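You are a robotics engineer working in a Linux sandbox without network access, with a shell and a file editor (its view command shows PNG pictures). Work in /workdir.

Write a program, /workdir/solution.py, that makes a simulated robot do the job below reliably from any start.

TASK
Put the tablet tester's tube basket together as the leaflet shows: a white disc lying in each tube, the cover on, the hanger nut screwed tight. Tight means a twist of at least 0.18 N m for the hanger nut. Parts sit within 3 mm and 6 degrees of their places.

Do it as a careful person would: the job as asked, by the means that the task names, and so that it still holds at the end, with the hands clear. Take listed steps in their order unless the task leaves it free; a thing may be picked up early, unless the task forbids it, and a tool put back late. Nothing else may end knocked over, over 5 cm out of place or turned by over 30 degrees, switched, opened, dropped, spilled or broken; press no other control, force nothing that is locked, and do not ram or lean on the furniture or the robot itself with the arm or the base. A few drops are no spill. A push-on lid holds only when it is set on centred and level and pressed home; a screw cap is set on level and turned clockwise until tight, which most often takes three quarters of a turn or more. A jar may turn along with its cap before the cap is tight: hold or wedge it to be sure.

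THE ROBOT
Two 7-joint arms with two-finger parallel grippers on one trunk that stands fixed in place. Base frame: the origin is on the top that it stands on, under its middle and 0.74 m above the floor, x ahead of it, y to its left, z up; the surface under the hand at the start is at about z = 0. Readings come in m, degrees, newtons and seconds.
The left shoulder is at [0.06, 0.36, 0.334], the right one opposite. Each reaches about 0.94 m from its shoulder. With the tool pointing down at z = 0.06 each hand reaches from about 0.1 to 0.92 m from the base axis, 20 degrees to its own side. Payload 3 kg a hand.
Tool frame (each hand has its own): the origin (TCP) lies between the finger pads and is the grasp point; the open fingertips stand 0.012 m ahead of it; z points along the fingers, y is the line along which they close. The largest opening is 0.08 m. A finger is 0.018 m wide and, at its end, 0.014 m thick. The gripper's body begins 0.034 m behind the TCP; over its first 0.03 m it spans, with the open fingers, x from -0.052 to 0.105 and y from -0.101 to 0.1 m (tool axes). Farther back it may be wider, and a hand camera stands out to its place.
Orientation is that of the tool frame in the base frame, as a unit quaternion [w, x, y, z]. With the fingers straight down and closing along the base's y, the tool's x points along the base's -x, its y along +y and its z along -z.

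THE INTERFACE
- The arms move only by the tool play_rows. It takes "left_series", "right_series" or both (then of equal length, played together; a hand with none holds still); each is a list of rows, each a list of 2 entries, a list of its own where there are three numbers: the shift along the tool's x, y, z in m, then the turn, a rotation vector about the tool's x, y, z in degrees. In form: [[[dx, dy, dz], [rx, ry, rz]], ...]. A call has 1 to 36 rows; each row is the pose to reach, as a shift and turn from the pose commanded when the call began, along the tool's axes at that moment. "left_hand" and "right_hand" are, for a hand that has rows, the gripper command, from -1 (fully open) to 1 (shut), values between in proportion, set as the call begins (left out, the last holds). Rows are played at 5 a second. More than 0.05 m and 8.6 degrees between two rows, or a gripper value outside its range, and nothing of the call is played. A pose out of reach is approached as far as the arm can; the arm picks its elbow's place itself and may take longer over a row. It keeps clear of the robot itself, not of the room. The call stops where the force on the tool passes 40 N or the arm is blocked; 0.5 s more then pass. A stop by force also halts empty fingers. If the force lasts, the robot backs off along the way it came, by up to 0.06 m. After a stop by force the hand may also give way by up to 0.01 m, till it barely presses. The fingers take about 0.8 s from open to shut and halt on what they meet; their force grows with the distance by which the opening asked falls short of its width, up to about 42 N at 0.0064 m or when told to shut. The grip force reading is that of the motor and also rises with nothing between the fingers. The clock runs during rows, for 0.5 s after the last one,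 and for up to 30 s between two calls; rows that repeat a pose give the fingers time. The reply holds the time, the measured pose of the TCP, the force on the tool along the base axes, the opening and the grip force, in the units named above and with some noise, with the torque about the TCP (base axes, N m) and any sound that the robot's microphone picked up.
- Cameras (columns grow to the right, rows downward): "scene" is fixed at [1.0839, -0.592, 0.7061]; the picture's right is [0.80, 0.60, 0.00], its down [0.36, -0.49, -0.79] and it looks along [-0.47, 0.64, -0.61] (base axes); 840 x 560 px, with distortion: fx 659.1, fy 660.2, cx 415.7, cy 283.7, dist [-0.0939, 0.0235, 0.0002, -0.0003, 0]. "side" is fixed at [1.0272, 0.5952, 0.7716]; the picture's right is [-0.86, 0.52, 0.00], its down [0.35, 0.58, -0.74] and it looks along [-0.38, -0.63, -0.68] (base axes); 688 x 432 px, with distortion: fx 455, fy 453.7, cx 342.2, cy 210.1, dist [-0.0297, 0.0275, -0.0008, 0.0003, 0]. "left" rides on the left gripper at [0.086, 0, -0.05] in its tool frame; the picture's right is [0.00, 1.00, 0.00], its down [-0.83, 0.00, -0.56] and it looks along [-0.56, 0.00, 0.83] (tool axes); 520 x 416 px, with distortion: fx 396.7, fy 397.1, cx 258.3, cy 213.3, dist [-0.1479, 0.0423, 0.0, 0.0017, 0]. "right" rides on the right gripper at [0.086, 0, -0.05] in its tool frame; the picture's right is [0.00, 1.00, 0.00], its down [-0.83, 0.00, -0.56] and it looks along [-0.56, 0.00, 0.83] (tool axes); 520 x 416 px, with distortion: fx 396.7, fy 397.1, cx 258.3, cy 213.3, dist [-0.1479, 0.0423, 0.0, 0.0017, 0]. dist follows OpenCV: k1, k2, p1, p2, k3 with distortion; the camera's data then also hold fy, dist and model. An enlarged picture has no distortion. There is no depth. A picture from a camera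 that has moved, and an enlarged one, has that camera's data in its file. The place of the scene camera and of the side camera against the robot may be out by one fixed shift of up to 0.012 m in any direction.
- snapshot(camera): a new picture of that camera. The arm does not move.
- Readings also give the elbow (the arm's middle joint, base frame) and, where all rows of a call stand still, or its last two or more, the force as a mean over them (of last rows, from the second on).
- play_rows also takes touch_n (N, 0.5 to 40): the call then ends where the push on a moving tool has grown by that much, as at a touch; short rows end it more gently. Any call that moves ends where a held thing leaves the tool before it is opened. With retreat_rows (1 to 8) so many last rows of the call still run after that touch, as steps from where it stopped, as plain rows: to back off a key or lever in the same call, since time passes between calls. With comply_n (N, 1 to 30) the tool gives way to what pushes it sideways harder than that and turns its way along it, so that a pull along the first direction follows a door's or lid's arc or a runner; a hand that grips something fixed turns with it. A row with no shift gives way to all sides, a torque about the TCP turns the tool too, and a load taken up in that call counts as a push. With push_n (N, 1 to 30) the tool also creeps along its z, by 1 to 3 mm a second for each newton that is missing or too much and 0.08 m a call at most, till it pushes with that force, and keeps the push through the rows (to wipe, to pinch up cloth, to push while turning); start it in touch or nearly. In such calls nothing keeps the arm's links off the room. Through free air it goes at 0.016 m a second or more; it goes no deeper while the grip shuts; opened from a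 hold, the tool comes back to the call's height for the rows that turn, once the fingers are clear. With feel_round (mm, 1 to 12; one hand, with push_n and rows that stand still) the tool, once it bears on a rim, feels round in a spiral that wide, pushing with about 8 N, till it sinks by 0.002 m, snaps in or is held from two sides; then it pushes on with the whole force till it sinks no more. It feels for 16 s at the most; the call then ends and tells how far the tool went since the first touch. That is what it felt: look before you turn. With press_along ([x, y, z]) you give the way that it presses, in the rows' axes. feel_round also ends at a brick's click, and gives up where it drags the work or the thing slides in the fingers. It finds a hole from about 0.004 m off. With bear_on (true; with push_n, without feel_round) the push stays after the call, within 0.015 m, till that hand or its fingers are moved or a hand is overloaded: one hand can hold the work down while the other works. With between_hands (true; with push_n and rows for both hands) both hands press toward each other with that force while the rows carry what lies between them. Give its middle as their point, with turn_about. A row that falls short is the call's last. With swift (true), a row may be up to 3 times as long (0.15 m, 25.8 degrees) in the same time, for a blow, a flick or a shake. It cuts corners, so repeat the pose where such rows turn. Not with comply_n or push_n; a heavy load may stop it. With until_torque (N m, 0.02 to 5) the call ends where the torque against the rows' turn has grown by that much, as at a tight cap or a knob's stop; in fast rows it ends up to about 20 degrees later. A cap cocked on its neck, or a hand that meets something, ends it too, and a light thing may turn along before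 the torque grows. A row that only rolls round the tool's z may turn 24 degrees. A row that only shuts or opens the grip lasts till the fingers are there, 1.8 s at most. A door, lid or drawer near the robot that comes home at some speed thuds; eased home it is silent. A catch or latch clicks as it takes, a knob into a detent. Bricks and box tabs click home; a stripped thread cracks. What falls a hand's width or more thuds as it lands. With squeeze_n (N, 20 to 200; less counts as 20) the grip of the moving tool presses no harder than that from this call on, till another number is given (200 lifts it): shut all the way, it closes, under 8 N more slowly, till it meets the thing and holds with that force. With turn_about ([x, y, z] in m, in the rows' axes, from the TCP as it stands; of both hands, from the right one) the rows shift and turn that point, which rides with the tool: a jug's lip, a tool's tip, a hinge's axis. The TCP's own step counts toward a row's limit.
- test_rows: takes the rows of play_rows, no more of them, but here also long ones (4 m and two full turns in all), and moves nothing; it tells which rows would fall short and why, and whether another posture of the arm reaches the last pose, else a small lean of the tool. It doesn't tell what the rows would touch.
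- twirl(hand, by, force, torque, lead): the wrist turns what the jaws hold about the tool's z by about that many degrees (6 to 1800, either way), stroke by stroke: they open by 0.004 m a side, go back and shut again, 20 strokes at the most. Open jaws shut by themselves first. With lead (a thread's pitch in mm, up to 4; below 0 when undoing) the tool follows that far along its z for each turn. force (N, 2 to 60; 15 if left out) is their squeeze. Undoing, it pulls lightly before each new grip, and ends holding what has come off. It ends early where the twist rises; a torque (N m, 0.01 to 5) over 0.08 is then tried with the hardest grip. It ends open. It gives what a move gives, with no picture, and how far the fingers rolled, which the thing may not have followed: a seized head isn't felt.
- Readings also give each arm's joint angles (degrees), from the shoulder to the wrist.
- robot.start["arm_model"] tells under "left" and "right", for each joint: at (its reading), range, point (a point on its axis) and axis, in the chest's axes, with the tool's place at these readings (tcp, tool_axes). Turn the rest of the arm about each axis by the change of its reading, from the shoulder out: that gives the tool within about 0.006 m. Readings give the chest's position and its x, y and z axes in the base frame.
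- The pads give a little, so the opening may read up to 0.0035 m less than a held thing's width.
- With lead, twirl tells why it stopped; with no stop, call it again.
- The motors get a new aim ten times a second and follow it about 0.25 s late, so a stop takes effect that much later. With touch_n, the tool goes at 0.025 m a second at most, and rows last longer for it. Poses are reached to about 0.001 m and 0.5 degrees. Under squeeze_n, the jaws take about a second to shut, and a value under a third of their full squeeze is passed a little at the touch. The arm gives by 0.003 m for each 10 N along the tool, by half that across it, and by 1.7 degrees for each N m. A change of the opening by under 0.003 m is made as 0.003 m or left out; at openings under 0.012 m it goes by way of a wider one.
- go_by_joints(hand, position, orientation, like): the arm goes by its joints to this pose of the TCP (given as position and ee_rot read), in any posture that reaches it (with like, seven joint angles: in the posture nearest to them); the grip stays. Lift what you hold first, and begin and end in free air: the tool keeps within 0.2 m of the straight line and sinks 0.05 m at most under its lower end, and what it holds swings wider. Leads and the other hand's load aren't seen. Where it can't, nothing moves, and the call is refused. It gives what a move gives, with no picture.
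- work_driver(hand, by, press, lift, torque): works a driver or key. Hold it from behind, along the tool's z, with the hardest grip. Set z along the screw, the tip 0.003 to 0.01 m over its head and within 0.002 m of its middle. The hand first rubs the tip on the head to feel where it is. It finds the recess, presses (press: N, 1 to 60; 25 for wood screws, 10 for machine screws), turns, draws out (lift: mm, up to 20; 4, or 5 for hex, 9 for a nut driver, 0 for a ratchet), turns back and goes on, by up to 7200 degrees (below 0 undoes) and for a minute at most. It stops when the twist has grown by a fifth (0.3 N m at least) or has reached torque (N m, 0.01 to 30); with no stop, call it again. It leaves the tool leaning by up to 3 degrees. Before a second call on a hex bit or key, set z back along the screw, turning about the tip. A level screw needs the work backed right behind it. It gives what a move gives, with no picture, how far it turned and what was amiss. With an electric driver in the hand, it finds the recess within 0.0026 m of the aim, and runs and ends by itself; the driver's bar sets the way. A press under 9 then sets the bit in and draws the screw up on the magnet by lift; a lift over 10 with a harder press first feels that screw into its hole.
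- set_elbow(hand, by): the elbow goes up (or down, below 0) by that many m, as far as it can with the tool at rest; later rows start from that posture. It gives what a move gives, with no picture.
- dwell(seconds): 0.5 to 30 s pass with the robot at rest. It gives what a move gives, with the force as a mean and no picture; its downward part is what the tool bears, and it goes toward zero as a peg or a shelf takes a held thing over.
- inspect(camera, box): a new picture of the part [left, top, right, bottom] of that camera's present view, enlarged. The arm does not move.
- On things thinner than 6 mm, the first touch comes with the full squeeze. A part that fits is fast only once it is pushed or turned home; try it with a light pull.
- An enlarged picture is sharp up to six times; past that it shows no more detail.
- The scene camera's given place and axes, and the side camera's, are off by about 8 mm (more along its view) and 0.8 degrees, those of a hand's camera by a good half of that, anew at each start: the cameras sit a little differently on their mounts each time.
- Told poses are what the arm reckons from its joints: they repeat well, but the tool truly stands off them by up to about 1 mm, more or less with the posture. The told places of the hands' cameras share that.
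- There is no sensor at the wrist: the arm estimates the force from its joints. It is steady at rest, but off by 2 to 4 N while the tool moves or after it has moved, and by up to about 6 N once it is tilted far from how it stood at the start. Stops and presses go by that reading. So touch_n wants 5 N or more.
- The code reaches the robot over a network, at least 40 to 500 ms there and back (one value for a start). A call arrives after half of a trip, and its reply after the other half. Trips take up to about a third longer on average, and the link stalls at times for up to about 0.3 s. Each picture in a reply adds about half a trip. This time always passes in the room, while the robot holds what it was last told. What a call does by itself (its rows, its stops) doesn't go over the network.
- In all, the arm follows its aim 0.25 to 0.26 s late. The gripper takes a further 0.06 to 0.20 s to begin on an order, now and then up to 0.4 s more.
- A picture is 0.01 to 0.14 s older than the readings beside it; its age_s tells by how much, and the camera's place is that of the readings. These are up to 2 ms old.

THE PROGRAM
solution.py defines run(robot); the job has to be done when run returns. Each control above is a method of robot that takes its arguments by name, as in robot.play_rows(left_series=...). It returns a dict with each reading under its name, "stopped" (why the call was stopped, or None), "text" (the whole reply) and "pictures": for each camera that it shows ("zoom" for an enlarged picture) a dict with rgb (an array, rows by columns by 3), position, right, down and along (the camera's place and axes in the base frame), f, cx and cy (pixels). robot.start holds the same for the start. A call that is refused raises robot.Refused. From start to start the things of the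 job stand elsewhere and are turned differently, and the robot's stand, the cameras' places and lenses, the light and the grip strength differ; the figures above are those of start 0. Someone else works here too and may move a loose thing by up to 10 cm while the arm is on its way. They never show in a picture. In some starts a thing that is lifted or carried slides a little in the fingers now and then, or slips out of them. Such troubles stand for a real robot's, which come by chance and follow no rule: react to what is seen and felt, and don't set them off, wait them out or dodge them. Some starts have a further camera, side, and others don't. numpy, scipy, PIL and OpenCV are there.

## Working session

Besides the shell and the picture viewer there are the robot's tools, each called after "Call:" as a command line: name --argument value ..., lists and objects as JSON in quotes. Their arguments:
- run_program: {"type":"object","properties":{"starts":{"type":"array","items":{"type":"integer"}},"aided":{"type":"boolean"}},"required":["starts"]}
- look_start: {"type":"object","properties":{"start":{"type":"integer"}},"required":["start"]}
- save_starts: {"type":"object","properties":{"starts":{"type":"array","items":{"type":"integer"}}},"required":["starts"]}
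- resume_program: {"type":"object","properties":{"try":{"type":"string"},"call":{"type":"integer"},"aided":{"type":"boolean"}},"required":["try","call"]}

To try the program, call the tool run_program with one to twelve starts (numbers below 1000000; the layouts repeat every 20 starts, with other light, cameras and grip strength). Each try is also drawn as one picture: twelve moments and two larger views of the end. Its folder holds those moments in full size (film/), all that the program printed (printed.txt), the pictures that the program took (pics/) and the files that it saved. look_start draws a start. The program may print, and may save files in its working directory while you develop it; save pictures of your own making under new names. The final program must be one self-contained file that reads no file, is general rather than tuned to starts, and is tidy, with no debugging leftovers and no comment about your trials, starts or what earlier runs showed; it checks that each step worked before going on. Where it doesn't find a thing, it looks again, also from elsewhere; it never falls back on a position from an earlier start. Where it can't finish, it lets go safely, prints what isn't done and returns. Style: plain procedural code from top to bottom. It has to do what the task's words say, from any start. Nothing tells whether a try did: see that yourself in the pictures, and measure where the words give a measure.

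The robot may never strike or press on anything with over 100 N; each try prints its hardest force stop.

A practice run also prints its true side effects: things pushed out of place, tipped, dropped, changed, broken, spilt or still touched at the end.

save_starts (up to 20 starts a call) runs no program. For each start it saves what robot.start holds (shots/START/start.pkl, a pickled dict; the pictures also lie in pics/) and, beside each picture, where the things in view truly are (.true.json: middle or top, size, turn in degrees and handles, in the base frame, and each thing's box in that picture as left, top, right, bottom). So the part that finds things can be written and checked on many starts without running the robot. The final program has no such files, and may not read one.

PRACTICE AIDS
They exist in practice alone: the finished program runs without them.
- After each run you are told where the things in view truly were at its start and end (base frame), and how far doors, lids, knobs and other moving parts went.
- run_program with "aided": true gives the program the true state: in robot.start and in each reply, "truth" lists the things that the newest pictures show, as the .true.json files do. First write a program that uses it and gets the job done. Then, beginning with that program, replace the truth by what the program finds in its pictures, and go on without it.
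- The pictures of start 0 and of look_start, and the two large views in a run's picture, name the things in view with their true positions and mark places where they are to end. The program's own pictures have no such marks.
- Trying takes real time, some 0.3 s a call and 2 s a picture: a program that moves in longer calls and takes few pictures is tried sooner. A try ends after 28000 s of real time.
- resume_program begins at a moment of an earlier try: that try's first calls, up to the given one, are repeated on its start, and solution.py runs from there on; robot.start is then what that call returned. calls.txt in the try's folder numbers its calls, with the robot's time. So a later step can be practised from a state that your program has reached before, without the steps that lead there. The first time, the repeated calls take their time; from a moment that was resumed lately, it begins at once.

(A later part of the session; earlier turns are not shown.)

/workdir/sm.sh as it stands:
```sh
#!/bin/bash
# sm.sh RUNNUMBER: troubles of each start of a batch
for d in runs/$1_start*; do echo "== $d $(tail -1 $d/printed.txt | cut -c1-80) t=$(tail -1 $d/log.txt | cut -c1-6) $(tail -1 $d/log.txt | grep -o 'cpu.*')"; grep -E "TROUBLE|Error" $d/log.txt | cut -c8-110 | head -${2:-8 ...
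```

Call:
run_program --starts '[115,116,117,118,119,120,121,122,123,124,125,126]'

```text
start 115: the program ran to its end; ended at 1793 s after 913 calls; force stops 0; side effects: none; picture: runs/044_start115/film.png
truly, at the start (base frame, m): basket base middle [0.512, -0.101, 0.063], turned -86.0 degrees; basket spacer middle [0.496, -0.176, 0.027], turned -92.0 degrees; basket guide plate middle [0.578, 0.13, 0.019], turned -39.0 degrees; basket tube middle [0.634, -0.389, 0.048], turned 140.0 degrees; basket disc middle [0.662, 0.254, 0.014], turned -29.0 degrees; basket tube middle [0.423, -0.225, 0.048], turned -105.0 degrees; basket disc middle [0.678, 0.137, 0.01], turned -99.0 degrees; basket tube middle [0.482, 0.037, 0.048], turned 65.0 degrees; basket disc middle [0.624, -0.005, 0.014], turned -4.0 degrees; basket tube middle [0.353, -0.391, 0.012], turned -86.0 degrees; basket disc middle [0.603, 0.288, 0.014], turned 158.0 degrees; basket tube middle [0.52, -0.281, 0.048], turned 107.0 degrees; basket disc middle [0.651, 0.293, 0.014], turned 99.0 degrees; basket tube middle [0.547, -0.326, 0.048], turned 17.0 degrees; basket disc middle [0.394, -0.021, 0.014], turned 151.0 degrees; basket cover middle [0.402, 0.146, 0.016], turned 21.0 degrees
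truly, at the end (base frame, m): basket base middle [0.515, -0.091, 0.063], turned -93.0 degrees; basket spacer middle [0.515, -0.091, 0.04], turned -96.0 degrees; basket guide plate middle [0.514, -0.091, 0.068], turned -93.0 degrees; basket tube middle [0.512, -0.122, 0.054], turned 168.0 degrees; basket disc middle [0.543, -0.078, 0.02], turned -48.0 degrees; basket tube middle [0.542, -0.077, 0.054], turned -126.0 degrees; basket disc middle [0.541, -0.108, 0.02], turned -119.0 degrees; basket tube middle [0.489, -0.074, 0.054], turned -28.0 degrees; basket disc middle [0.487, -0.105, 0.02], turned 52.0 degrees; basket tube middle [0.541, -0.108, 0.054], turned 121.0 degrees; basket disc middle [0.489, -0.075, 0.02], turned 155.0 degrees; basket tube middle [0.516, -0.06, 0.054], turned -151.0 degrees; basket disc middle [0.513, -0.123, 0.02], turned 84.0 degrees; basket tube middle [0.487, -0.105, 0.054], turned 58.0 degrees; basket disc middle [0.517, -0.061, 0.02], turned 158.0 degrees; basket cover middle [0.514, -0.091, 0.1], turned 18.0 degrees
At the tube: the right arm was stopped on its way.
At the disc: the left arm was stopped on its way.
At the disc: the left arm was stopped on its way.
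At the disc: the left arm was stopped on its way.
At the disc: the left arm was stopped on its way.
The basket is together and its nut is tight, at 0.35 N m.

start 116: the program ran to its end; ended at 1425 s after 714 calls; force stops 0; side effects: none; picture: runs/044_start116/film.png
truly, at the start (base frame, m): basket base middle [0.486, 0.032, 0.063], turned 10.0 degrees; basket spacer middle [0.637, -0.094, 0.027], turned -94.0 degrees; basket guide plate middle [0.672, 0.016, 0.019], turned 97.0 degrees; basket tube middle [0.446, -0.273, 0.048], turned -29.0 degrees; basket disc middle [0.62, 0.362, 0.014], turned -71.0 degrees; basket tube middle [0.441, -0.143, 0.048], turned -56.0 degrees; basket disc middle [0.551, 0.298, 0.014], turned -73.0 degrees; basket tube middle [0.646, -0.183, 0.048], turned 158.0 degrees; basket disc middle [0.67, 0.228, 0.014], turned 116.0 degrees; basket tube middle [0.536, -0.305, 0.048], turned 25.0 degrees; basket disc middle [0.436, 0.371, 0.014], turned 24.0 degrees; basket tube middle [0.525, -0.188, 0.048], turned -55.0 degrees; basket disc middle [0.568, 0.105, 0.014], turned 171.0 degrees; basket tube middle [0.406, -0.06, 0.048], turned 128.0 degrees; basket disc middle [0.69, 0.348, 0.01], turned 94.0 degrees; basket cover middle [0.414, 0.232, 0.016], turned 142.0 degrees
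truly, at the end (base frame, m): basket base middle [0.499, 0.026, 0.063], turned -11.0 degrees; basket spacer middle [0.499, 0.026, 0.04], turned -105.0 degrees; basket guide plate middle [0.499, 0.026, 0.068], turned 109.0 degrees; basket tube middle [0.519, 0.05, 0.054], turned 35.0 degrees; basket disc middle [0.53, 0.02, 0.02], turned -133.0 degrees; basket tube middle [0.529, 0.02, 0.054], turned -97.0 degrees; basket disc middle [0.479, 0.003, 0.02], turned -115.0 degrees; basket tube middle [0.468, 0.032, 0.054], turned 117.0 degrees; basket disc middle [0.489, 0.056, 0.02], turned 90.0 degrees; basket tube middle [0.509, -0.003, 0.054], turned -1.0 degrees; basket disc middle [0.52, 0.05, 0.02], turned -3.0 degrees; basket tube middle [0.489, 0.056, 0.054], turned -21.0 degrees; basket disc middle [0.468, 0.032, 0.02], turned 171.0 degrees; basket tube middle [0.479, 0.003, 0.054], turned 117.0 degrees; basket disc middle [0.509, -0.003, 0.02], turned 19.0 degrees; basket cover middle [0.499, 0.026, 0.1], turned 132.0 degrees
At the cover: the left arm was stopped on its way.
The basket is together and its nut is tight, at 0.43 N m.

start 117: the program ran to its end; ended at 1397 s after 764 calls; force stops 0; side effects: none; picture: runs/044_start117/film.png
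truly, at the start (base frame, m): basket base middle [0.565, -0.059, 0.063], turned -95.0 degrees; basket spacer middle [0.638, -0.061, 0.027], turned 87.0 degrees; basket guide plate middle [0.648, 0.043, 0.019], turned 84.0 degrees; basket tube middle [0.677, -0.439, 0.048], turned -42.0 degrees; basket disc middle [0.659, 0.212, 0.014], turned -174.0 degrees; basket tube middle [0.471, -0.291, 0.048], turned 180.0 degrees; basket disc middle [0.577, 0.263, 0.014], turned -85.0 degrees; basket tube middle [0.662, -0.265, 0.048], turned -36.0 degrees; basket disc middle [0.587, 0.2, 0.014], turned 30.0 degrees; basket tube middle [0.58, -0.405, 0.048], turned 128.0 degrees; basket disc middle [0.708, 0.2, 0.014], turned -19.0 degrees; basket tube middle [0.546, -0.269, 0.048], turned -151.0 degrees; basket disc middle [0.439, -0.02, 0.01], turned 13.0 degrees; basket tube middle [0.766, -0.101, 0.013], turned 78.0 degrees; basket disc middle [0.496, 0.167, 0.014], turned -153.0 degrees; basket cover middle [0.519, 0.057, 0.016], turned 84.0 degrees
truly, at the end (base frame, m): basket base middle [0.506, -0.058, 0.063], turned -124.0 degrees; basket spacer middle [0.507, -0.057, 0.04], turned -67.0 degrees; basket guide plate middle [0.506, -0.058, 0.068], turned 116.0 degrees; basket tube middle [0.489, -0.083, 0.054], turned 44.0 degrees; basket disc middle [0.538, -0.059, 0.02], turned 152.0 degrees; basket tube middle [0.493, -0.03, 0.054], turned 131.0 degrees; basket disc middle [0.52, -0.085, 0.02], turned -86.0 degrees; basket tube middle [0.475, -0.056, 0.054], turned -55.0 degrees; basket disc middle [0.489, -0.083, 0.02], turned -34.0 degrees; basket tube middle [0.537, -0.06, 0.054], turned 154.0 degrees; basket disc middle [0.493, -0.03, 0.02], turned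 -23.0 degrees; basket tube middle [0.524, -0.032, 0.054], turned -80.0 degrees; basket disc middle [0.524, -0.031, 0.02], turned -52.0 degrees; basket tube middle [0.52, -0.086, 0.054], turned 62.0 degrees; basket disc middle [0.475, -0.056, 0.02], turned 173.0 degrees; basket cover middle [0.507, -0.058, 0.1], turned 80.0 degrees
At the spacer: the basket is not where it was.
The basket is together and its nut is tight, at 0.63 N m.

start 118: the program ran to its end; ended at 1403 s after 734 calls; force stops 0; side effects: none; picture: runs/044_start118/film.png
truly, at the start (base frame, m): basket base middle [0.589, 0.021, 0.063], turned 22.0 degrees; basket spacer middle [0.646, -0.066, 0.027], turned 89.0 degrees; basket guide plate middle [0.688, 0.193, 0.019], turned 160.0 degrees; basket tube middle [0.681, -0.408, 0.039], turned -76.0 degrees; basket disc middle [0.699, 0.339, 0.014], turned -89.0 degrees; basket tube middle [0.485, -0.143, 0.048], turned 82.0 degrees; basket disc middle [0.511, 0.308, 0.014], turned -96.0 degrees; basket tube middle [0.435, -0.156, 0.048], turned -63.0 degrees; basket disc middle [0.461, -0.004, 0.014], turned -123.0 degrees; basket tube middle [0.553, -0.303, 0.048], turned 119.0 degrees; basket disc middle [0.438, 0.312, 0.01], turned 40.0 degrees; basket tube middle [0.678, -0.119, 0.048], turned -78.0 degrees; basket disc middle [0.716, 0.071, 0.014], turned -129.0 degrees; basket tube middle [0.446, -0.08, 0.048], turned -16.0 degrees; basket disc middle [0.717, 0.28, 0.014], turned -12.0 degrees; basket cover middle [0.465, 0.19, 0.016], turned 97.0 degrees
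truly, at the end (base frame, m): basket base middle [0.595, 0.019, 0.063], turned 10.0 degrees; basket spacer middle [0.594, 0.019, 0.04], turned 84.0 degrees; basket guide plate middle [0.595, 0.019, 0.068], turned 130.0 degrees; basket tube middle [0.615, -0.004, 0.054], turned -37.0 degrees; basket disc middle [0.625, 0.024, 0.02], turned -138.0 degrees; basket tube middle [0.625, 0.024, 0.054], turned 62.0 degrees; basket disc middle [0.605, 0.048, 0.02], turned -129.0 degrees; basket tube middle [0.564, 0.014, 0.054], turned -83.0 degrees; basket disc middle [0.584, -0.01, 0.02], turned -129.0 degrees; basket tube middle [0.605, 0.048, 0.054], turned -156.0 degrees; basket disc middle [0.615, -0.004, 0.02], turned -17.0 degrees; basket tube middle [0.574, 0.043, 0.054], turned -129.0 degrees; basket disc middle [0.565, 0.014, 0.02], turned -175.0 degrees; basket tube middle [0.584, -0.01, 0.054], turned -36.0 degrees; basket disc middle [0.574, 0.043, 0.02], turned -16.0 degrees; basket cover middle [0.594, 0.019, 0.1], turned 78.0 degrees
The basket is together and its nut is tight, at 0.31 N m.

start 119: the program ran to its end; ended at 1262 s after 704 calls; force stops 0; side effects: none; picture: runs/044_start119/film.png
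truly, at the start (base frame, m): basket base middle [0.558, -0.026, 0.063], turned 91.0 degrees; basket spacer middle [0.629, -0.057, 0.027], turned -114.0 degrees; basket guide plate middle [0.62, 0.098, 0.019], turned 18.0 degrees; basket tube middle [0.681, -0.33, 0.048], turned 155.0 degrees; basket disc middle [0.559, 0.221, 0.014], turned 37.0 degrees; basket tube middle [0.491, -0.213, 0.048], turned -32.0 degrees; basket disc middle [0.684, 0.254, 0.014], turned 5.0 degrees; basket tube middle [0.496, -0.281, 0.048], turned -130.0 degrees; basket disc middle [0.694, 0.315, 0.014], turned -53.0 degrees; basket tube middle [0.584, -0.345, 0.048], turned -164.0 degrees; basket disc middle [0.463, -0.038, 0.014], turned 22.0 degrees; basket tube middle [0.556, -0.175, 0.048], turned 28.0 degrees; basket disc middle [0.703, 0.174, 0.014], turned 68.0 degrees; basket tube middle [0.449, -0.168, 0.048], turned -174.0 degrees; basket disc middle [0.465, 0.333, 0.014], turned -179.0 degrees; basket cover middle [0.473, 0.092, 0.016], turned 12.0 degrees
truly, at the end (base frame, m): basket base middle [0.56, -0.015, 0.063], turned 74.0 degrees; basket spacer middle [0.56, -0.015, 0.04], turned -160.0 degrees; basket guide plate middle [0.56, -0.015, 0.068], turned -45.0 degrees; basket tube middle [0.59, -0.007, 0.054], turned 171.0 degrees; basket disc middle [0.53, -0.023, 0.02], turned 24.0 degrees; basket tube middle [0.568, 0.014, 0.054], turned -33.0 degrees; basket disc middle [0.538, 0.007, 0.02], turned -105.0 degrees; basket tube middle [0.582, -0.037, 0.054], turned 138.0 degrees; basket disc middle [0.582, -0.038, 0.02], turned -102.0 degrees; basket tube middle [0.551, -0.045, 0.054], turned -150.0 degrees; basket disc middle [0.552, -0.045, 0.02], turned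 -41.0 degrees; basket tube middle [0.538, 0.007, 0.054], turned -2.0 degrees; basket disc middle [0.59, -0.008, 0.02], turned 49.0 degrees; basket tube middle [0.53, -0.023, 0.054], turned -145.0 degrees; basket disc middle [0.568, 0.014, 0.02], turned 129.0 degrees; basket cover middle [0.56, -0.015, 0.1], turned -19.0 degrees
The basket is together and its nut is tight, at 0.27 N m.

start 120: the program ran to its end; ended at 1415 s after 713 calls; force stops 0; side effects: none; picture: runs/044_start120/film.png
truly, at the start (base frame, m): basket base middle [0.566, -0.021, 0.063], turned 91.0 degrees; basket spacer middle [0.582, -0.109, 0.027], turned -110.0 degrees; basket guide plate middle [0.716, 0.104, 0.019], turned -139.0 degrees; basket tube middle [0.396, -0.332, 0.012], turned -89.0 degrees; basket disc middle [0.635, 0.369, 0.01], turned 1.0 degrees; basket tube middle [0.639, -0.19, 0.048], turned -39.0 degrees; basket disc middle [0.704, -0.039, 0.014], turned -147.0 degrees; basket tube middle [0.457, -0.206, 0.048], turned 75.0 degrees; basket disc middle [0.651, 0.288, 0.014], turned -35.0 degrees; basket tube middle [0.607, -0.322, 0.048], turned 50.0 degrees; basket disc middle [0.563, 0.208, 0.014], turned 15.0 degrees; basket tube middle [0.721, -0.273, 0.048], turned 7.0 degrees; basket disc middle [0.71, 0.226, 0.014], turned 56.0 degrees; basket tube middle [0.708, -0.155, 0.048], turned 109.0 degrees; basket disc middle [0.464, 0.247, 0.014], turned -143.0 degrees; basket cover middle [0.524, 0.1, 0.016], turned 86.0 degrees
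truly, at the end (base frame, m): basket base middle [0.562, 0.0, 0.063], turned 58.0 degrees; basket spacer middle [0.562, 0.0, 0.04], turned -137.0 degrees; basket guide plate middle [0.562, 0.0, 0.068], turned 178.0 degrees; basket tube middle [0.592, -0.001, 0.054], turned -93.0 degrees; basket disc middle [0.592, -0.001, 0.02], turned 10.0 degrees; basket tube middle [0.578, 0.026, 0.054], turned -41.0 degrees; basket disc middle [0.576, -0.028, 0.02], turned -176.0 degrees; basket tube middle [0.531, 0.001, 0.054], turned 27.0 degrees; basket disc middle [0.577, 0.026, 0.02], turned -68.0 degrees; basket tube middle [0.547, 0.027, 0.054], turned -36.0 degrees; basket disc middle [0.547, 0.027, 0.02], turned 0.0 degrees; basket tube middle [0.576, -0.027, 0.054], turned -99.0 degrees; basket disc middle [0.545, -0.026, 0.02], turned 25.0 degrees; basket tube middle [0.545, -0.026, 0.054], turned -178.0 degrees; basket disc middle [0.531, 0.0, 0.02], turned -160.0 degrees; basket cover middle [0.561, 0.0, 0.1], turned 54.0 degrees
At the tube: the right arm was stopped on its way.
The basket is together and its nut is tight, at 0.33 N m.

start 121: the program ran to its end; ended at 1349 s after 733 calls; force stops 0; side effects: none; picture: runs/044_start121/film.png
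truly, at the start (base frame, m): basket base middle [0.504, 0.013, 0.063], turned 158.0 degrees; basket spacer middle [0.597, -0.021, 0.027], turned 61.0 degrees; basket guide plate middle [0.684, 0.157, 0.018], turned 159.0 degrees; basket tube middle [0.408, -0.268, 0.048], turned 97.0 degrees; basket disc middle [0.544, 0.222, 0.014], turned 160.0 degrees; basket tube middle [0.518, -0.211, 0.048], turned 36.0 degrees; basket disc middle [0.588, 0.2, 0.014], turned -152.0 degrees; basket tube middle [0.716, 0.029, 0.012], turned -87.0 degrees; basket disc middle [0.558, 0.145, 0.014], turned -17.0 degrees; basket tube middle [0.473, -0.398, 0.039], turned -148.0 degrees; basket disc middle [0.468, 0.293, 0.014], turned 34.0 degrees; basket tube middle [0.465, -0.173, 0.048], turned -143.0 degrees; basket disc middle [0.668, 0.368, 0.014], turned 47.0 degrees; basket tube middle [0.336, -0.081, 0.013], turned 92.0 degrees; basket disc middle [0.581, 0.411, 0.01], turned 129.0 degrees; basket cover middle [0.412, 0.158, 0.016], turned 135.0 degrees
truly, at the end (base frame, m): basket base middle [0.51, 0.011, 0.063], turned 156.0 degrees; basket spacer middle [0.51, 0.011, 0.04], turned 42.0 degrees; basket guide plate middle [0.509, 0.011, 0.068], turned 155.0 degrees; basket tube middle [0.535, 0.029, 0.054], turned 61.0 degrees; basket disc middle [0.484, -0.007, 0.02], turned 163.0 degrees; basket tube middle [0.507, 0.041, 0.054], turned 57.0 degrees; basket disc middle [0.481, 0.024, 0.02], turned 167.0 degrees; basket tube middle [0.513, -0.02, 0.054], turned -3.0 degrees; basket disc middle [0.512, -0.02, 0.02], turned -27.0 degrees; basket tube middle [0.484, -0.007, 0.054], turned -143.0 degrees; basket disc middle [0.535, 0.028, 0.02], turned 27.0 degrees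; basket tube middle [0.481, 0.023, 0.054], turned 133.0 degrees; basket disc middle [0.507, 0.041, 0.02], turned 54.0 degrees; basket tube middle [0.538, -0.002, 0.054], turned 113.0 degrees; basket disc middle [0.538, -0.002, 0.02], turned 67.0 degrees; basket cover middle [0.51, 0.011, 0.1], turned 118.0 degrees
At the disc: the disc is no longer where it was.
The basket is together and its nut is tight, at 0.37 N m.

start 122: the program ran to its end; ended at 1394 s after 736 calls; force stops 0; side effects: none; picture: runs/044_start122/film.png
truly, at the start (base frame, m): basket base middle [0.601, 0.09, 0.063], turned 179.0 degrees; basket spacer middle [0.569, 0.0, 0.027], turned -83.0 degrees; basket guide plate middle [0.736, 0.179, 0.017], turned -123.0 degrees; basket tube middle [0.706, -0.285, 0.048], turned -28.0 degrees; basket disc middle [0.453, 0.288, 0.014], turned -120.0 degrees; basket tube middle [0.716, -0.029, 0.048], turned -106.0 degrees; basket disc middle [0.551, 0.349, 0.014], turned -90.0 degrees; basket tube middle [0.47, -0.155, 0.048], turned 60.0 degrees; basket disc middle [0.718, 0.047, 0.014], turned -4.0 degrees; basket tube middle [0.486, -0.246, 0.048], turned 11.0 degrees; basket disc middle [0.462, 0.371, 0.014], turned -35.0 degrees; basket tube middle [0.404, -0.037, 0.012], turned -104.0 degrees; basket disc middle [0.699, 0.4, 0.014], turned -65.0 degrees; basket tube middle [0.699, -0.175, 0.048], turned 68.0 degrees; basket disc middle [0.67, 0.464, 0.01], turned -180.0 degrees; basket cover middle [0.591, 0.264, 0.016], turned -74.0 degrees
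truly, at the end (base frame, m): basket base middle [0.609, 0.089, 0.063], turned 165.0 degrees; basket spacer middle [0.609, 0.089, 0.04], turned -97.0 degrees; basket guide plate middle [0.609, 0.089, 0.068], turned 165.0 degrees; basket tube middle [0.617, 0.059, 0.054], turned -73.0 degrees; basket disc middle [0.578, 0.097, 0.02], turned -148.0 degrees; basket tube middle [0.578, 0.097, 0.054], turned -136.0 degrees; basket disc middle [0.587, 0.067, 0.02], turned 145.0 degrees; basket tube middle [0.63, 0.111, 0.054], turned 45.0 degrees; basket disc middle [0.617, 0.059, 0.02], turned 45.0 degrees; basket tube middle [0.6, 0.119, 0.054], turned -34.0 degrees; basket disc middle [0.63, 0.111, 0.02], turned -59.0 degrees; basket tube middle [0.639, 0.081, 0.054], turned 55.0 degrees; basket disc middle [0.601, 0.119, 0.02], turned -124.0 degrees; basket tube middle [0.587, 0.067, 0.054], turned 129.0 degrees; basket disc middle [0.639, 0.081, 0.02], turned 83.0 degrees; basket cover middle [0.609, 0.089, 0.1], turned -82.0 degrees
The basket is together and its nut is tight, at 0.33 N m.

start 123: the program ran to its end; ended at 1406 s after 675 calls; force stops 0; side effects: none; picture: runs/044_start123/film.png
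truly, at the start (base frame, m): basket base middle [0.672, -0.025, 0.063], turned 41.0 degrees; basket spacer middle [0.541, -0.081, 0.027], turned -100.0 degrees; basket guide plate middle [0.64, 0.11, 0.019], turned 90.0 degrees; basket tube middle [0.681, -0.286, 0.048], turned 152.0 degrees; basket disc middle [0.721, 0.075, 0.014], turned 92.0 degrees; basket tube middle [0.491, -0.166, 0.048], turned 78.0 degrees; basket disc middle [0.504, 0.14, 0.014], turned -31.0 degrees; basket tube middle [0.607, -0.268, 0.048], turned -138.0 degrees; basket disc middle [0.44, 0.2, 0.01], turned 134.0 degrees; basket tube middle [0.646, -0.402, 0.048], turned -30.0 degrees; basket disc middle [0.702, 0.196, 0.014], turned 98.0 degrees; basket tube middle [0.471, 0.068, 0.048], turned -69.0 degrees; basket disc middle [0.426, -0.062, 0.005], turned 59.0 degrees; basket tube middle [0.705, -0.169, 0.048], turned -66.0 degrees; basket disc middle [0.49, 0.25, 0.014], turned -152.0 degrees; basket cover middle [0.583, 0.35, 0.016], turned 152.0 degrees
truly, at the end (base frame, m): basket base middle [0.678, -0.013, 0.063], turned 22.0 degrees; basket spacer middle [0.679, -0.013, 0.04], turned -123.0 degrees; basket guide plate middle [0.678, -0.013, 0.068], turned 22.0 degrees; basket tube middle [0.65, -0.024, 0.054], turned -171.0 degrees; basket disc middle [0.649, -0.025, 0.02], turned 77.0 degrees; basket tube middle [0.707, -0.001, 0.054], turned 55.0 degrees; basket disc middle [0.683, 0.018, 0.02], turned -33.0 degrees; basket tube middle [0.654, 0.006, 0.054], turned -148.0 degrees; basket disc middle [0.703, -0.032, 0.02], turned -87.0 degrees; basket tube middle [0.703, -0.032, 0.054], turned -67.0 degrees; basket disc middle [0.654, 0.006, 0.02], turned 105.0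 degrees; basket tube middle [0.683, 0.018, 0.054], turned -62.0 degrees; basket disc middle [0.673, -0.043, 0.02], turned 95.0 degrees; basket tube middle [0.674, -0.043, 0.054], turned -60.0 degrees; basket disc middle [0.707, -0.001, 0.02], turned -177.0 degrees; basket cover middle [0.678, -0.013, 0.1], turned 133.0 degrees
The basket is together and its nut is tight, at 0.24 N m.

start 124: the program ran to its end; ended at 1563 s after 807 calls; force stops 0; side effects: none; picture: runs/044_start124/film.png
truly, at the start (base frame, m): basket base middle [0.576, 0.028, 0.063], turned 89.0 degrees; basket spacer middle [0.585, -0.053, 0.027], turned -47.0 degrees; basket guide plate middle [0.45, 0.046, 0.018], turned 92.0 degrees; basket tube middle [0.495, -0.259, 0.048], turned -32.0 degrees; basket disc middle [0.578, 0.366, 0.014], turned 154.0 degrees; basket tube middle [0.416, -0.043, 0.013], turned 89.0 degrees; basket disc middle [0.485, 0.125, 0.014], turned -32.0 degrees; basket tube middle [0.62, -0.101, 0.048], turned 133.0 degrees; basket disc middle [0.462, 0.252, 0.014], turned -15.0 degrees; basket tube middle [0.633, -0.302, 0.048], turned -31.0 degrees; basket disc middle [0.632, 0.253, 0.014], turned -88.0 degrees; basket tube middle [0.404, -0.225, 0.012], turned 90.0 degrees; basket disc middle [0.51, 0.365, 0.014], turned 118.0 degrees; basket tube middle [0.694, -0.156, 0.048], turned 7.0 degrees; basket disc middle [0.659, 0.31, 0.014], turned 28.0 degrees; basket cover middle [0.544, 0.225, 0.016], turned 8.0 degrees
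truly, at the end (base frame, m): basket base middle [0.599, 0.028, 0.063], turned 58.0 degrees; basket spacer middle [0.599, 0.028, 0.04], turned -80.0 degrees; basket guide plate middle [0.599, 0.028, 0.068], turned 57.0 degrees; basket tube middle [0.616, 0.054, 0.054], turned -65.0 degrees; basket disc middle [0.613, 0.0, 0.02], turned 137.0 degrees; basket tube middle [0.63, 0.027, 0.054], turned -17.0 degrees; basket disc middle [0.63, 0.026, 0.02], turned -71.0 degrees; basket tube middle [0.568, 0.029, 0.054], turned 131.0 degrees; basket disc middle [0.585, 0.055, 0.02], turned -54.0 degrees; basket tube middle [0.585, 0.055, 0.054], turned -64.0 degrees; basket disc middle [0.583, 0.002, 0.02], turned -119.0 degrees; basket tube middle [0.613, 0.0, 0.054], turned 113.0 degrees; basket disc middle [0.569, 0.029, 0.02], turned 74.0 degrees; basket tube middle [0.582, 0.002, 0.054], turned -12.0 degrees; basket disc middle [0.616, 0.054, 0.02], turned -7.0 degrees; basket cover middle [0.599, 0.028, 0.1], turned -24.0 degrees
At the plate: the plate is not where it was seen.
At the disc: the disc is no longer where it was.
The basket is together and its nut is tight, at 0.47 N m.

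start 125: the program ran to its end; ended at 1226 s after 696 calls; force stops 0; side effects: none; picture: runs/044_start125/film.png
truly, at the start (base frame, m): basket base middle [0.579, -0.011, 0.063], turned 7.0 degrees; basket spacer middle [0.656, 0.009, 0.027], turned -165.0 degrees; basket guide plate middle [0.684, 0.175, 0.019], turned 138.0 degrees; basket tube middle [0.703, -0.26, 0.048], turned 16.0 degrees; basket disc middle [0.598, 0.356, 0.014], turned -90.0 degrees; basket tube middle [0.664, -0.116, 0.048], turned 90.0 degrees; basket disc middle [0.646, 0.08, 0.014], turned -53.0 degrees; basket tube middle [0.461, -0.031, 0.048], turned -18.0 degrees; basket disc middle [0.72, 0.3, 0.014], turned 145.0 degrees; basket tube middle [0.462, -0.32, 0.048], turned 98.0 degrees; basket disc middle [0.63, 0.27, 0.014], turned -87.0 degrees; basket tube middle [0.564, -0.106, 0.048], turned -63.0 degrees; basket disc middle [0.503, 0.082, 0.014], turned 101.0 degrees; basket tube middle [0.704, 0.043, 0.048], turned -136.0 degrees; basket disc middle [0.488, 0.38, 0.014], turned -146.0 degrees; basket cover middle [0.464, 0.267, 0.016], turned 67.0 degrees
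truly, at the end (base frame, m): basket base middle [0.589, -0.003, 0.063], turned 1.0 degrees; basket spacer middle [0.589, -0.003, 0.04], turned -157.0 degrees; basket guide plate middle [0.589, -0.003, 0.068], turned 121.0 degrees; basket tube middle [0.573, -0.031, 0.054], turned 92.0 degrees; basket disc middle [0.573, 0.023, 0.02], turned -88.0 degrees; basket tube middle [0.573, 0.023, 0.054], turned 137.0 degrees; basket disc middle [0.558, -0.004, 0.02], turned -52.0 degrees; basket tube middle [0.558, -0.004, 0.054], turned -47.0 degrees; basket disc middle [0.574, -0.03, 0.02], turned 88.0 degrees; basket tube middle [0.604, 0.024, 0.054], turned 174.0 degrees; basket disc middle [0.604, 0.024, 0.02], turned -138.0 degrees; basket tube middle [0.62, -0.003, 0.054], turned -91.0 degrees; basket disc middle [0.605, -0.03, 0.02], turned 83.0 degrees; basket tube middle [0.605, -0.03, 0.054], turned -150.0 degrees; basket disc middle [0.62, -0.002, 0.02], turned 170.0 degrees; basket cover middle [0.589, -0.004, 0.1], turned 53.0 degrees
The basket is together and its nut is tight, at 0.22 N m.

start 126: the program ran to its end; ended at 1425 s after 734 calls; force stops 0; side effects: none; picture: runs/044_start126/film.png
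truly, at the start (base frame, m): basket base middle [0.57, 0.071, 0.063], turned 91.0 degrees; basket spacer middle [0.591, -0.035, 0.027], turned 76.0 degrees; basket guide plate middle [0.731, 0.126, 0.019], turned -57.0 degrees; basket tube middle [0.729, -0.352, 0.013], turned -177.0 degrees; basket disc middle [0.67, 0.413, 0.014], turned 131.0 degrees; basket tube middle [0.713, -0.04, 0.048], turned 88.0 degrees; basket disc middle [0.556, 0.441, 0.014], turned -117.0 degrees; basket tube middle [0.711, -0.102, 0.048], turned -109.0 degrees; basket disc middle [0.649, 0.241, 0.014], turned 46.0 degrees; basket tube middle [0.507, -0.191, 0.048], turned -56.0 degrees; basket disc middle [0.44, 0.328, 0.01], turned 39.0 degrees; basket tube middle [0.469, -0.095, 0.048], turned 72.0 degrees; basket disc middle [0.517, 0.341, 0.014], turned 40.0 degrees; basket tube middle [0.55, 0.187, 0.048], turned 17.0 degrees; basket disc middle [0.717, 0.242, 0.014], turned -15.0 degrees; basket cover middle [0.45, 0.097, 0.016], turned -95.0 degrees
truly, at the end (base frame, m): basket base middle [0.589, 0.068, 0.063], turned 56.0 degrees; basket spacer middle [0.589, 0.069, 0.04], turned 48.0 degrees; basket guide plate middle [0.589, 0.068, 0.068], turned -64.0 degrees; basket tube middle [0.62, 0.066, 0.054], turned 132.0 degrees; basket disc middle [0.606, 0.094, 0.02], turned 50.0 degrees; basket tube middle [0.603, 0.041, 0.054], turned -36.0 degrees; basket disc middle [0.558, 0.071, 0.02], turned -167.0 degrees; basket tube middle [0.571, 0.042, 0.054], turned -53.0 degrees; basket disc middle [0.603, 0.041, 0.02], turned -22.0 degrees; basket tube middle [0.606, 0.094, 0.054], turned -75.0 degrees; basket disc middle [0.62, 0.066, 0.02], turned -17.0 degrees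; basket tube middle [0.558, 0.071, 0.054], turned 38.0 degrees; basket disc middle [0.572, 0.042, 0.02], turned -20.0 degrees; basket tube middle [0.575, 0.096, 0.054], turned 13.0 degrees; basket disc middle [0.575, 0.096, 0.02], turned -29.0 degrees; basket cover middle [0.589, 0.069, 0.1], turned -129.0 degrees
At the plate: the right arm was stopped on its way.
At the disc: the disc is no longer where it was.
The basket is together and its nut is tight, at 0.32 N m.
```

```bash
cd /workdir; ./sm.sh 044 2>&1 | cut -c1-220; grep -H "leant" runs/044_*/log.txt | cut -c1-260; grep -c "elbow" runs/044_*/log.txt; grep -H "MISS\|ERROR" runs/044_*/log.txt | cut -c1-200 | head -20; cat dry_real.txt | tail -15; cat dry_rand.txt
```

```text
== runs/044_start115 The basket is together and its nut is tight, at 0.35 N m. t=1792.5 cpu 230.00
c157 v44 TROUBLE the right arm was stopped on its way
c407 v116 TROUBLE the left arm was stopped on its way
c528 v159 TROUBLE the left arm was stopped on its way
c630 v194 TROUBLE the left arm was stopped on its way
c681 v211 TROUBLE the left arm was stopped on its way
== runs/044_start116 The basket is together and its nut is tight, at 0.43 N m. t=1424.9 cpu 168.20
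c479 v145 TROUBLE the left arm was stopped on its way
== runs/044_start117 The basket is together and its nut is tight, at 0.63 N m. t=1396.6 cpu 200.73
c78 v25 TROUBLE the basket is not where it was
== runs/044_start118 The basket is together and its nut is tight, at 0.31 N m. t=1402.9 cpu 193.77
== runs/044_start119 The basket is together and its nut is tight, at 0.27 N m. t=1262.2 cpu 153.95
== runs/044_start120 The basket is together and its nut is tight, at 0.33 N m. t=1414.6 cpu 197.35
c147 v44 TROUBLE the right arm was stopped on its way
== runs/044_start121 The basket is together and its nut is tight, at 0.37 N m. t=1349.1 cpu 188.79
c480 v147 TROUBLE the disc is no longer where it was
== runs/044_start122 The basket is together and its nut is tight, at 0.33 N m. t=1393.5 cpu 153.31
== runs/044_start123 The basket is together and its nut is tight, at 0.24 N m. t=1405.9 cpu 161.00
== runs/044_start124 The basket is together and its nut is tight, at 0.47 N m. t=1563.0 cpu 226.63
c151 v49 TROUBLE the plate is not where it was seen
c477 v147 TROUBLE the disc is no longer where it was
== runs/044_start125 The basket is together and its nut is tight, at 0.22 N m. t=1225.5 cpu 152.58
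== runs/044_start126 The basket is together and its nut is tight, at 0.32 N m. t=1424.9 cpu 162.38
c91 v30 TROUBLE the right arm was stopped on its way
c419 v128 TROUBLE the disc is no longer where it was
runs/044_start115/log.txt:48
runs/044_start116/log.txt:36
runs/044_start117/log.txt:50
runs/044_start118/log.txt:46
runs/044_start119/log.txt:40
runs/044_start120/log.txt:38
runs/044_start121/log.txt:46
runs/044_start122/log.txt:36
runs/044_start123/log.txt:42
runs/044_start124/log.txt:32
runs/044_start125/log.txt:32
runs/044_start126/log.txt:34
runs/044_start115/log.txt: 321.3 c157 v44 MISS [-114.61 -140.40 -0.13 -0.13 0.10 -3.45] [9.50 -18.70 11.50 155.50 5.60 43.20 -58.70]
runs/044_start115/log.txt: 796.9 c407 v116 MISS [137.11 351.59 -0.05 -0.24 0.33 -3.27] [14.10 20.60 -6.70 117.90 3.40 41.90 -84.40]
runs/044_start115/log.txt:1005.9 c528 v159 MISS [-0.28 0.07 0.97 -0.00 0.17 0.01] [17.60 9.90 -2.20 134.20 0.80 35.80 -25.20]
runs/044_start115/log.txt:1183.0 c630 v194 MISS [128.22 -86.47 -29.14 7.14 42.05 19.40] [21.50 54.30 -7.50 62.70 14.00 92.90 12.80]
runs/044_start115/log.txt:1286.3 c681 v211 MISS [90.03 150.95 1.72 12.19 14.34 33.51] [28.70 40.30 0.40 81.70 1.70 76.30 6.10]
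runs/044_start116/log.txt: 896.0 c479 v145 MISS [-72.24 200.83 -10.08 0.01 -0.02 -9.52] [18.90 -8.60 1.00 160.50 0.70 28.10 -85.80]
runs/044_start120/log.txt: 281.7 c147 v44 MISS [32.20 -148.58 0.25 0.14 -0.34 34.67] [11.30 8.10 10.80 125.10 -2.20 47.00 -27.40]
runs/044_start126/log.txt: 182.9 c91 v30 MISS [0.31 1.75 0.12 0.08 -0.11 -0.22] [24.00 14.10 -12.10 128.40 -11.20 38.70 -78.80]
100 leaf=-1 limit=10 q3=-44 sets=10 swivel=-13 wall=59 ok 30s tu di 
101 leaf=35 limit=10 q3=-49 sets=12 swivel=-23 wall=59 ok 44s nu~ tu tu nu 
102 leaf=-15 limit=12 q3=-49 sets=11 swivel=-29 wall=4 ok 37s nu tu di 
103 leaf=16 limit=15 q3=-34 sets=14 swivel=-20 wall=59 ok 37s nu~ nu di 
104 leaf=11 limit=14 q3=-32 sets=6 swivel=-14 wall=59 ok 270s nu pl tu~ tu tu 
105 leaf=33 limit=17 q3=-37 sets=7 swivel=-18 wall=59 ok 152s nu 
106 leaf=23 limit=8 q3=-57 sets=10 swivel=-34 wall=44 ok 388s nu~ tu di noIK noIK nu 
107 leaf=15 limit=16 q3=-44 sets=15 swivel=-24 wall=59 ok 391s nu~ di di nu 
108 leaf=25 limit=15 q3=-47 sets=15 swivel=-18 wall=59 ok 284s nu di tu 
109 leaf=-3 limit=15 q3=-51 sets=13 swivel=-31 wall=59 ok 266s nu~ di di nu 
110 leaf=8 limit=14 q3=-34 sets=6 swivel=-18 wall=59 ok 217s nu~ nu 
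111 leaf=20 limit=8 q3=-54 sets=9 swivel=-36 wall=59 ok 145s nu~ noIK noIK noIK noIK nu 
112 leaf=37 limit=12 q3=-44 sets=10 swivel=-25 wall=59 ok 104s di di 
113 leaf=47 limit=10 q3=-30 sets=10 swivel=-12 wall=59 ok 107s nu tu 
114 leaf=8 limit=13 q3=-36 sets=16 swivel=-21 wall=59 ok 65s nu di co 
200 leaf=25 limit=13 q3=-43 sets=15 swivel=-25 wall=45 ok 97s nu di 
201 leaf=52 limit=18 q3=-45 sets=8 swivel=-33 wall=59 ok 155s tu nu~ nu 
202 leaf=38 limit=18 q3=-35 sets=16 swivel=-19 wall=59 ok 122s nu di 
203 leaf=44 limit=17 q3=-32 sets=12 swivel=-19 wall=59 ok 184s di di tu tu nu 
204 leaf=40 limit=11 q3=-43 sets=8 swivel=-16 wall=59 ok 130s tu tu nu~ nu 
205 leaf=36 limit=15 q3=-35 sets=10 swivel=-18 wall=59 ok 36s nu 
206 leaf=52 limit=13 q3=-39 sets=16 swivel=-24 wall=59 ok 41s nu di 
207 leaf=41 limit=12 q3=-35 sets=6 swivel=-19 wall=59 ok 40s nu di di di 
208 leaf=13 limit=18 q3=-35 sets=9 swivel=-16 wall=59 ok 34s nu di 
209 leaf=8 limit=10 q3=-38 sets=8 swivel=-16 wall=59 ok 34s nu 
210 leaf=28 limit=17 q3=-40 sets=13 swivel=-23 wall=48 ok 33s nu di 
211 leaf=23 limit=20 q3=-30 sets=8 swivel=-14 wall=59 ok 39s sp di 
212 leaf=35 limit=13 q3=-31 sets=7 swivel=-15 wall=59 ok 49s nu~ di tu di nu 
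213 leaf=25 limit=14 q3=-42 sets=14 swivel=-25 wall=45 ok 30s di 
214 leaf=22 limit=18 q3=-29 sets=5 swivel=-11 wall=59 ok 39s nu~ nu 
215 leaf=34 limit=10 q3=-35 sets=10 swivel=-21 wall=59 ok 40s nu~ di di nu 
216 leaf=46 limit=25 q3=-27 sets=3 swivel=-11 wall=59 FAIL@1 17s nu di !no hand can get at the disc [('plate', [614, 191, 19], 0, 'd', 161)]
```

```bash
cd /workdir && grep -H " stopped " runs/044_*/log.txt | grep -v "TROUBLE" | grep -v "torque\|twist" | cut -c1-210 | sed 's/runs\/044_//' | grep -v "touch" | head -20; grep -h "elbow" runs/044_start115/log.txt | cut -c1-330 | head -6; cat src/dev_tail.py | head -60
```

```text
start115/log.txt: 319.1 c157 v44    reply play_rows heard: thud / stopped in row 6 (right hand): the held thing left the tool; the commanded pose is now the measured one
start115/log.txt: 321.3 c157 v44 stopped right stopped in row 6 (right hand): the held thing left the tool; the commanded pose is now the measured one [0.10 1.80 -0.90]
start115/log.txt: 793.9 c407 v116    reply play_rows heard: thud / stopped in row 7 (left hand): the held thing left the tool; the commanded pose is now the measured one
start115/log.txt: 796.9 c407 v116 stopped left stopped in row 7 (left hand): the held thing left the tool; the commanded pose is now the measured one [0.30 1.60 -0.10]
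start115/log.txt:1001.6 c528 v159    reply play_rows heard: thud / stopped in row 18 (left hand): the held thing left the tool; the commanded pose is now the measured one
start115/log.txt:1005.9 c528 v159 stopped left stopped in row 18 (left hand): the held thing left the tool; the commanded pose is now the measured one [0.00 -1.00 0.80]
start115/log.txt:1181.5 c630 v194    reply play_rows stopped in row 4 (left hand): the held thing left the tool; the commanded pose is now the measured one
start115/log.txt:1183.0 c630 v194 stopped left stopped in row 4 (left hand): the held thing left the tool; the commanded pose is now the measured one [-0.70 1.30 1.40]
start115/log.txt:1282.5 c681 v211    reply play_rows heard: thud / stopped in row 12 (left hand): the held thing left the tool; the commanded pose is now the measured one
start115/log.txt:1286.3 c681 v211 stopped left stopped in row 12 (left hand): the held thing left the tool; the commanded pose is now the measured one [-0.50 1.30 2.40]
start115/log.txt:1479.0 c787 v245    reply play_rows stopped in row 3 (right hand): the force on the tool changed by as much as was asked; the commanded pose now lies on the row's line, as far along as
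start115/log.txt:1480.4 c787 v245 stopped right stopped in row 3 (right hand): the force on the tool changed by as much as was asked; the commanded pose now lies on the row's lin [0.20 0.80 0.90]
start115/log.txt:1508.3 c803 v248    reply play_rows stopped in row 5 (right hand): the force on the tool changed by as much as was asked; the commanded pose now lies on the row's line, as far along as
start115/log.txt:1510.1 c803 v248 stopped right stopped in row 5 (right hand): the force on the tool changed by as much as was asked; the commanded pose now lies on the row's lin [-0.20 2.90 1.00]
start115/log.txt:1584.6 c831 v251    reply play_rows stopped in row 5 (right hand): the force on the tool changed by as much as was asked; the commanded pose now lies on the row's line, as far along as
start115/log.txt:1586.5 c831 v251 stopped right stopped in row 5 (right hand): the force on the tool changed by as much as was asked; the commanded pose now lies on the row's lin [-0.50 2.20 0.60]
start115/log.txt:1609.9 c840 v252    reply play_rows stopped in row 4 (right hand): the force on the tool changed by as much as was asked; the commanded pose now lies on the row's line, as far along as
start115/log.txt:1611.5 c840 v252 stopped right stopped in row 4 (right hand): the force on the tool changed by as much as was asked; the commanded pose now lies on the row's lin [0.90 2.90 -0.20]
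start115/log.txt:1634.7 c849 v253    reply play_rows stopped in row 4 (right hand): the force on the tool changed by as much as was asked; the commanded pose now lies on the row's line, as far along as
start115/log.txt:1636.4 c849 v253 stopped right stopped in row 4 (right hand): the force on the tool changed by as much as was asked; the commanded pose now lies on the row's lin [0.70 1.10 1.10]
  73.7 c42 v16    reply set_elbow right hand out of reach, approached as far as the arm can: row 1
  74.7 c42 v16 elbow right 40.00 [-2.20 -16.30 -25.70 136.80 -8.00 58.10 -23.00]
  86.0 c47 v17    reply set_elbow left hand out of reach, approached as far as the arm can: row 1
  87.0 c47 v17 elbow left 44.23 [15.30 19.10 29.30 113.20 -11.90 50.40 -29.20]
  91.1 c50 v18    reply set_elbow left hand out of reach, approached as far as the arm can: row 1
  92.2 c50 v18 elbow left 64.98 [14.00 30.90 32.50 97.30 -19.00 57.40 -106.90]


# ---- development aids
import pickle, traceback, time
LOG = open("log.txt", "w")
VIEWS = []
def _fmt(a):
    if isinstance(a, (float, np.floating)): return "%.2f" % a
    if isinstance(a, (np.ndarray, list, tuple)): return "[" + " ".join(_fmt(x) for x in a) + "]"
    return str(a)
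def log(*a):
    LOG.write("%6.1f c%d v%d " % (S["now"]["t"], S.get("calls", 0), len(VIEWS) - 1) + " ".join(_fmt(x) for x in a) + "\n"); LOG.flush()
CHECKPOINTS = {}
def checkpoint():
    CHECKPOINTS[S.get("calls", 0)] = pickle.dumps({k: v for k, v in S.items() if k not in ("robot", "dev found", "survey", "whole view", "now")} | {"now": {k: v for k, v in S["now"].items() if k != "pictures"}})
    log("CHECKPOINT", S.get("calls", 0), "fitted", len(S["fitted"]))
def restore(robot, run, call):
    d = pickle.load(open("/workdir/runs/%s/data.pkl" % run, "rb"))
    S.clear(); S.update(pickle.loads(d["checkpoints"][call])); S["robot"] = robot; S["whole view"] = d["state"]["whole view"]
def keep(view):
    d = {k: v for k, v in view.items() if k != "rgb"}
    d["png"] = cv2.imencode(".png", view["rgb"])[1].tobytes(); d["truth"] = S.get("dev truth"); d["read"] = {k: v for k, v in S["now"].items() if k.startswith(view["hand"])}; d["t"] = S["now"]["t"]; d["fits"] = []; d["call"] = S.get("calls", 0)
    view["number"] = len(VIEWS); VIEWS.append(d)
    return view
def against(kind, pose):
    """offset of the nearest true part from an estimate, mm"""
    T = [t for t in (S.get("dev truth") or []) if t["name"].endswith(kind)]
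    if not T: return ""
    m = carry(pose, [0, 0, MODELS[kind]["height"] / 2]); t = min(T, key=lambda t: norm(m - t["centre"]))
    return "true-est " + _fmt((t["centre"] - m) * 1e3) + " true tilt %s" % t["tilt"]
_fit = fit
def fit(model, pose, views, reach, prior, screens=(), finest=0.35 * MM):
    out = _fit(model, pose, views, reach, prior, screens, finest)
    name = next((k for k, m in MODELS.items() if m is model), model)
    if "layers" not in views[0]:
        for v in views:
            if "number" in v: VIEWS[v["number"]]["fits"].append(dict(model=name, start=pose, pose=out[0], support=out[1], reach=reach, prior=prior, screens=list(screens), finest=finest, views=[w["number"] for w in views]))
    return out
class _Counting:
    def __init__(self, robot): self._r = robot; self.start = robot.start; self.Refused = robot.Refused
    def __getattr__(self, name):
        f = getattr(self._r, name)
        def call(**k):
            r = f(**k); S["calls"] = S.get("calls", 0) + 1
            if r.get("truth") is not None: S["dev truth"] = r["truth"]
            if name not in ("snapshot", "inspect"):
                extra = [l for l in r["text"].split("\n") if not l.startswith(("t:", "stops so far", "left_", "right_", "chest", "left joints allow", "right joints allow"))]
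                if extra: log("   reply", name, " / ".join(extra)[:600])
            return r
        return call
_run = run
def run(robot):
    t0 = time.process_time()
    try: _run(_Counting(robot))
    except Exception: print(traceback.format_exc()[-250:]); log(traceback.format_exc())
    finally:
        log("cpu", time.process_time() - t0)
        pickle.dump(dict(views=VIEWS, checkpoints=CHECKPOINTS, truth=robot.start.get("truth"), state={k: v for k, v in S.items() if k not in ("robot", "now", "dev found", "survey")}), open("data.pkl", "wb"))
```

```bash
cd /workdir && sleep 420; tail -n +18 dry_rand.txt
```

```text
217 leaf=19 limit=9 q3=-59 sets=37 swivel=-20 wall=59 ok 221s tu nu~ nu 
218 leaf=42 limit=16 q3=-42 sets=14 swivel=-26 wall=59 ok 70s di tu nu~ nu di di 
219 leaf=21 limit=-51 q3=-215 sets=10 swivel=-39 wall=59 ok 45s nu~ nu di di 
220 leaf=18 limit=18 q3=-39 sets=11 swivel=-25 wall=59 ok 85s nu di tu tu 
221 leaf=1 limit=13 q3=-34 sets=7 swivel=-16 wall=59 ok 40s nu~ di nu 
222 leaf=40 limit=9 q3=-32 sets=12 swivel=-16 wall=59 ok 44s nu~ di nu 
223 leaf=24 limit=18 q3=-48 sets=10 swivel=-34 wall=44 ok 35s nu~ di di nu 
224 leaf=14 limit=18 q3=-40 sets=9 swivel=-22 wall=59 ok 30s nu 
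225 leaf=44 limit=19 q3=-46 sets=10 swivel=-30 wall=59 ok 27s nu 
226 leaf=20 limit=17 q3=-38 sets=6 swivel=-20 wall=45 ok 28s nu di 
227 leaf=18 limit=16 q3=-50 sets=11 swivel=-31 wall=59 ok 28s nu 
228 leaf=36 limit=13 q3=-35 sets=13 swivel=-17 wall=59 ok 36s nu~ nu 
229 leaf=36 limit=14 q3=-44 sets=9 swivel=-30 wall=59 ok 58s nu~ tu di nu 
230 leaf=12 limit=12 q3=-42 sets=15 swivel=-17 wall=59 ok 40s nu~ di di nu 
```

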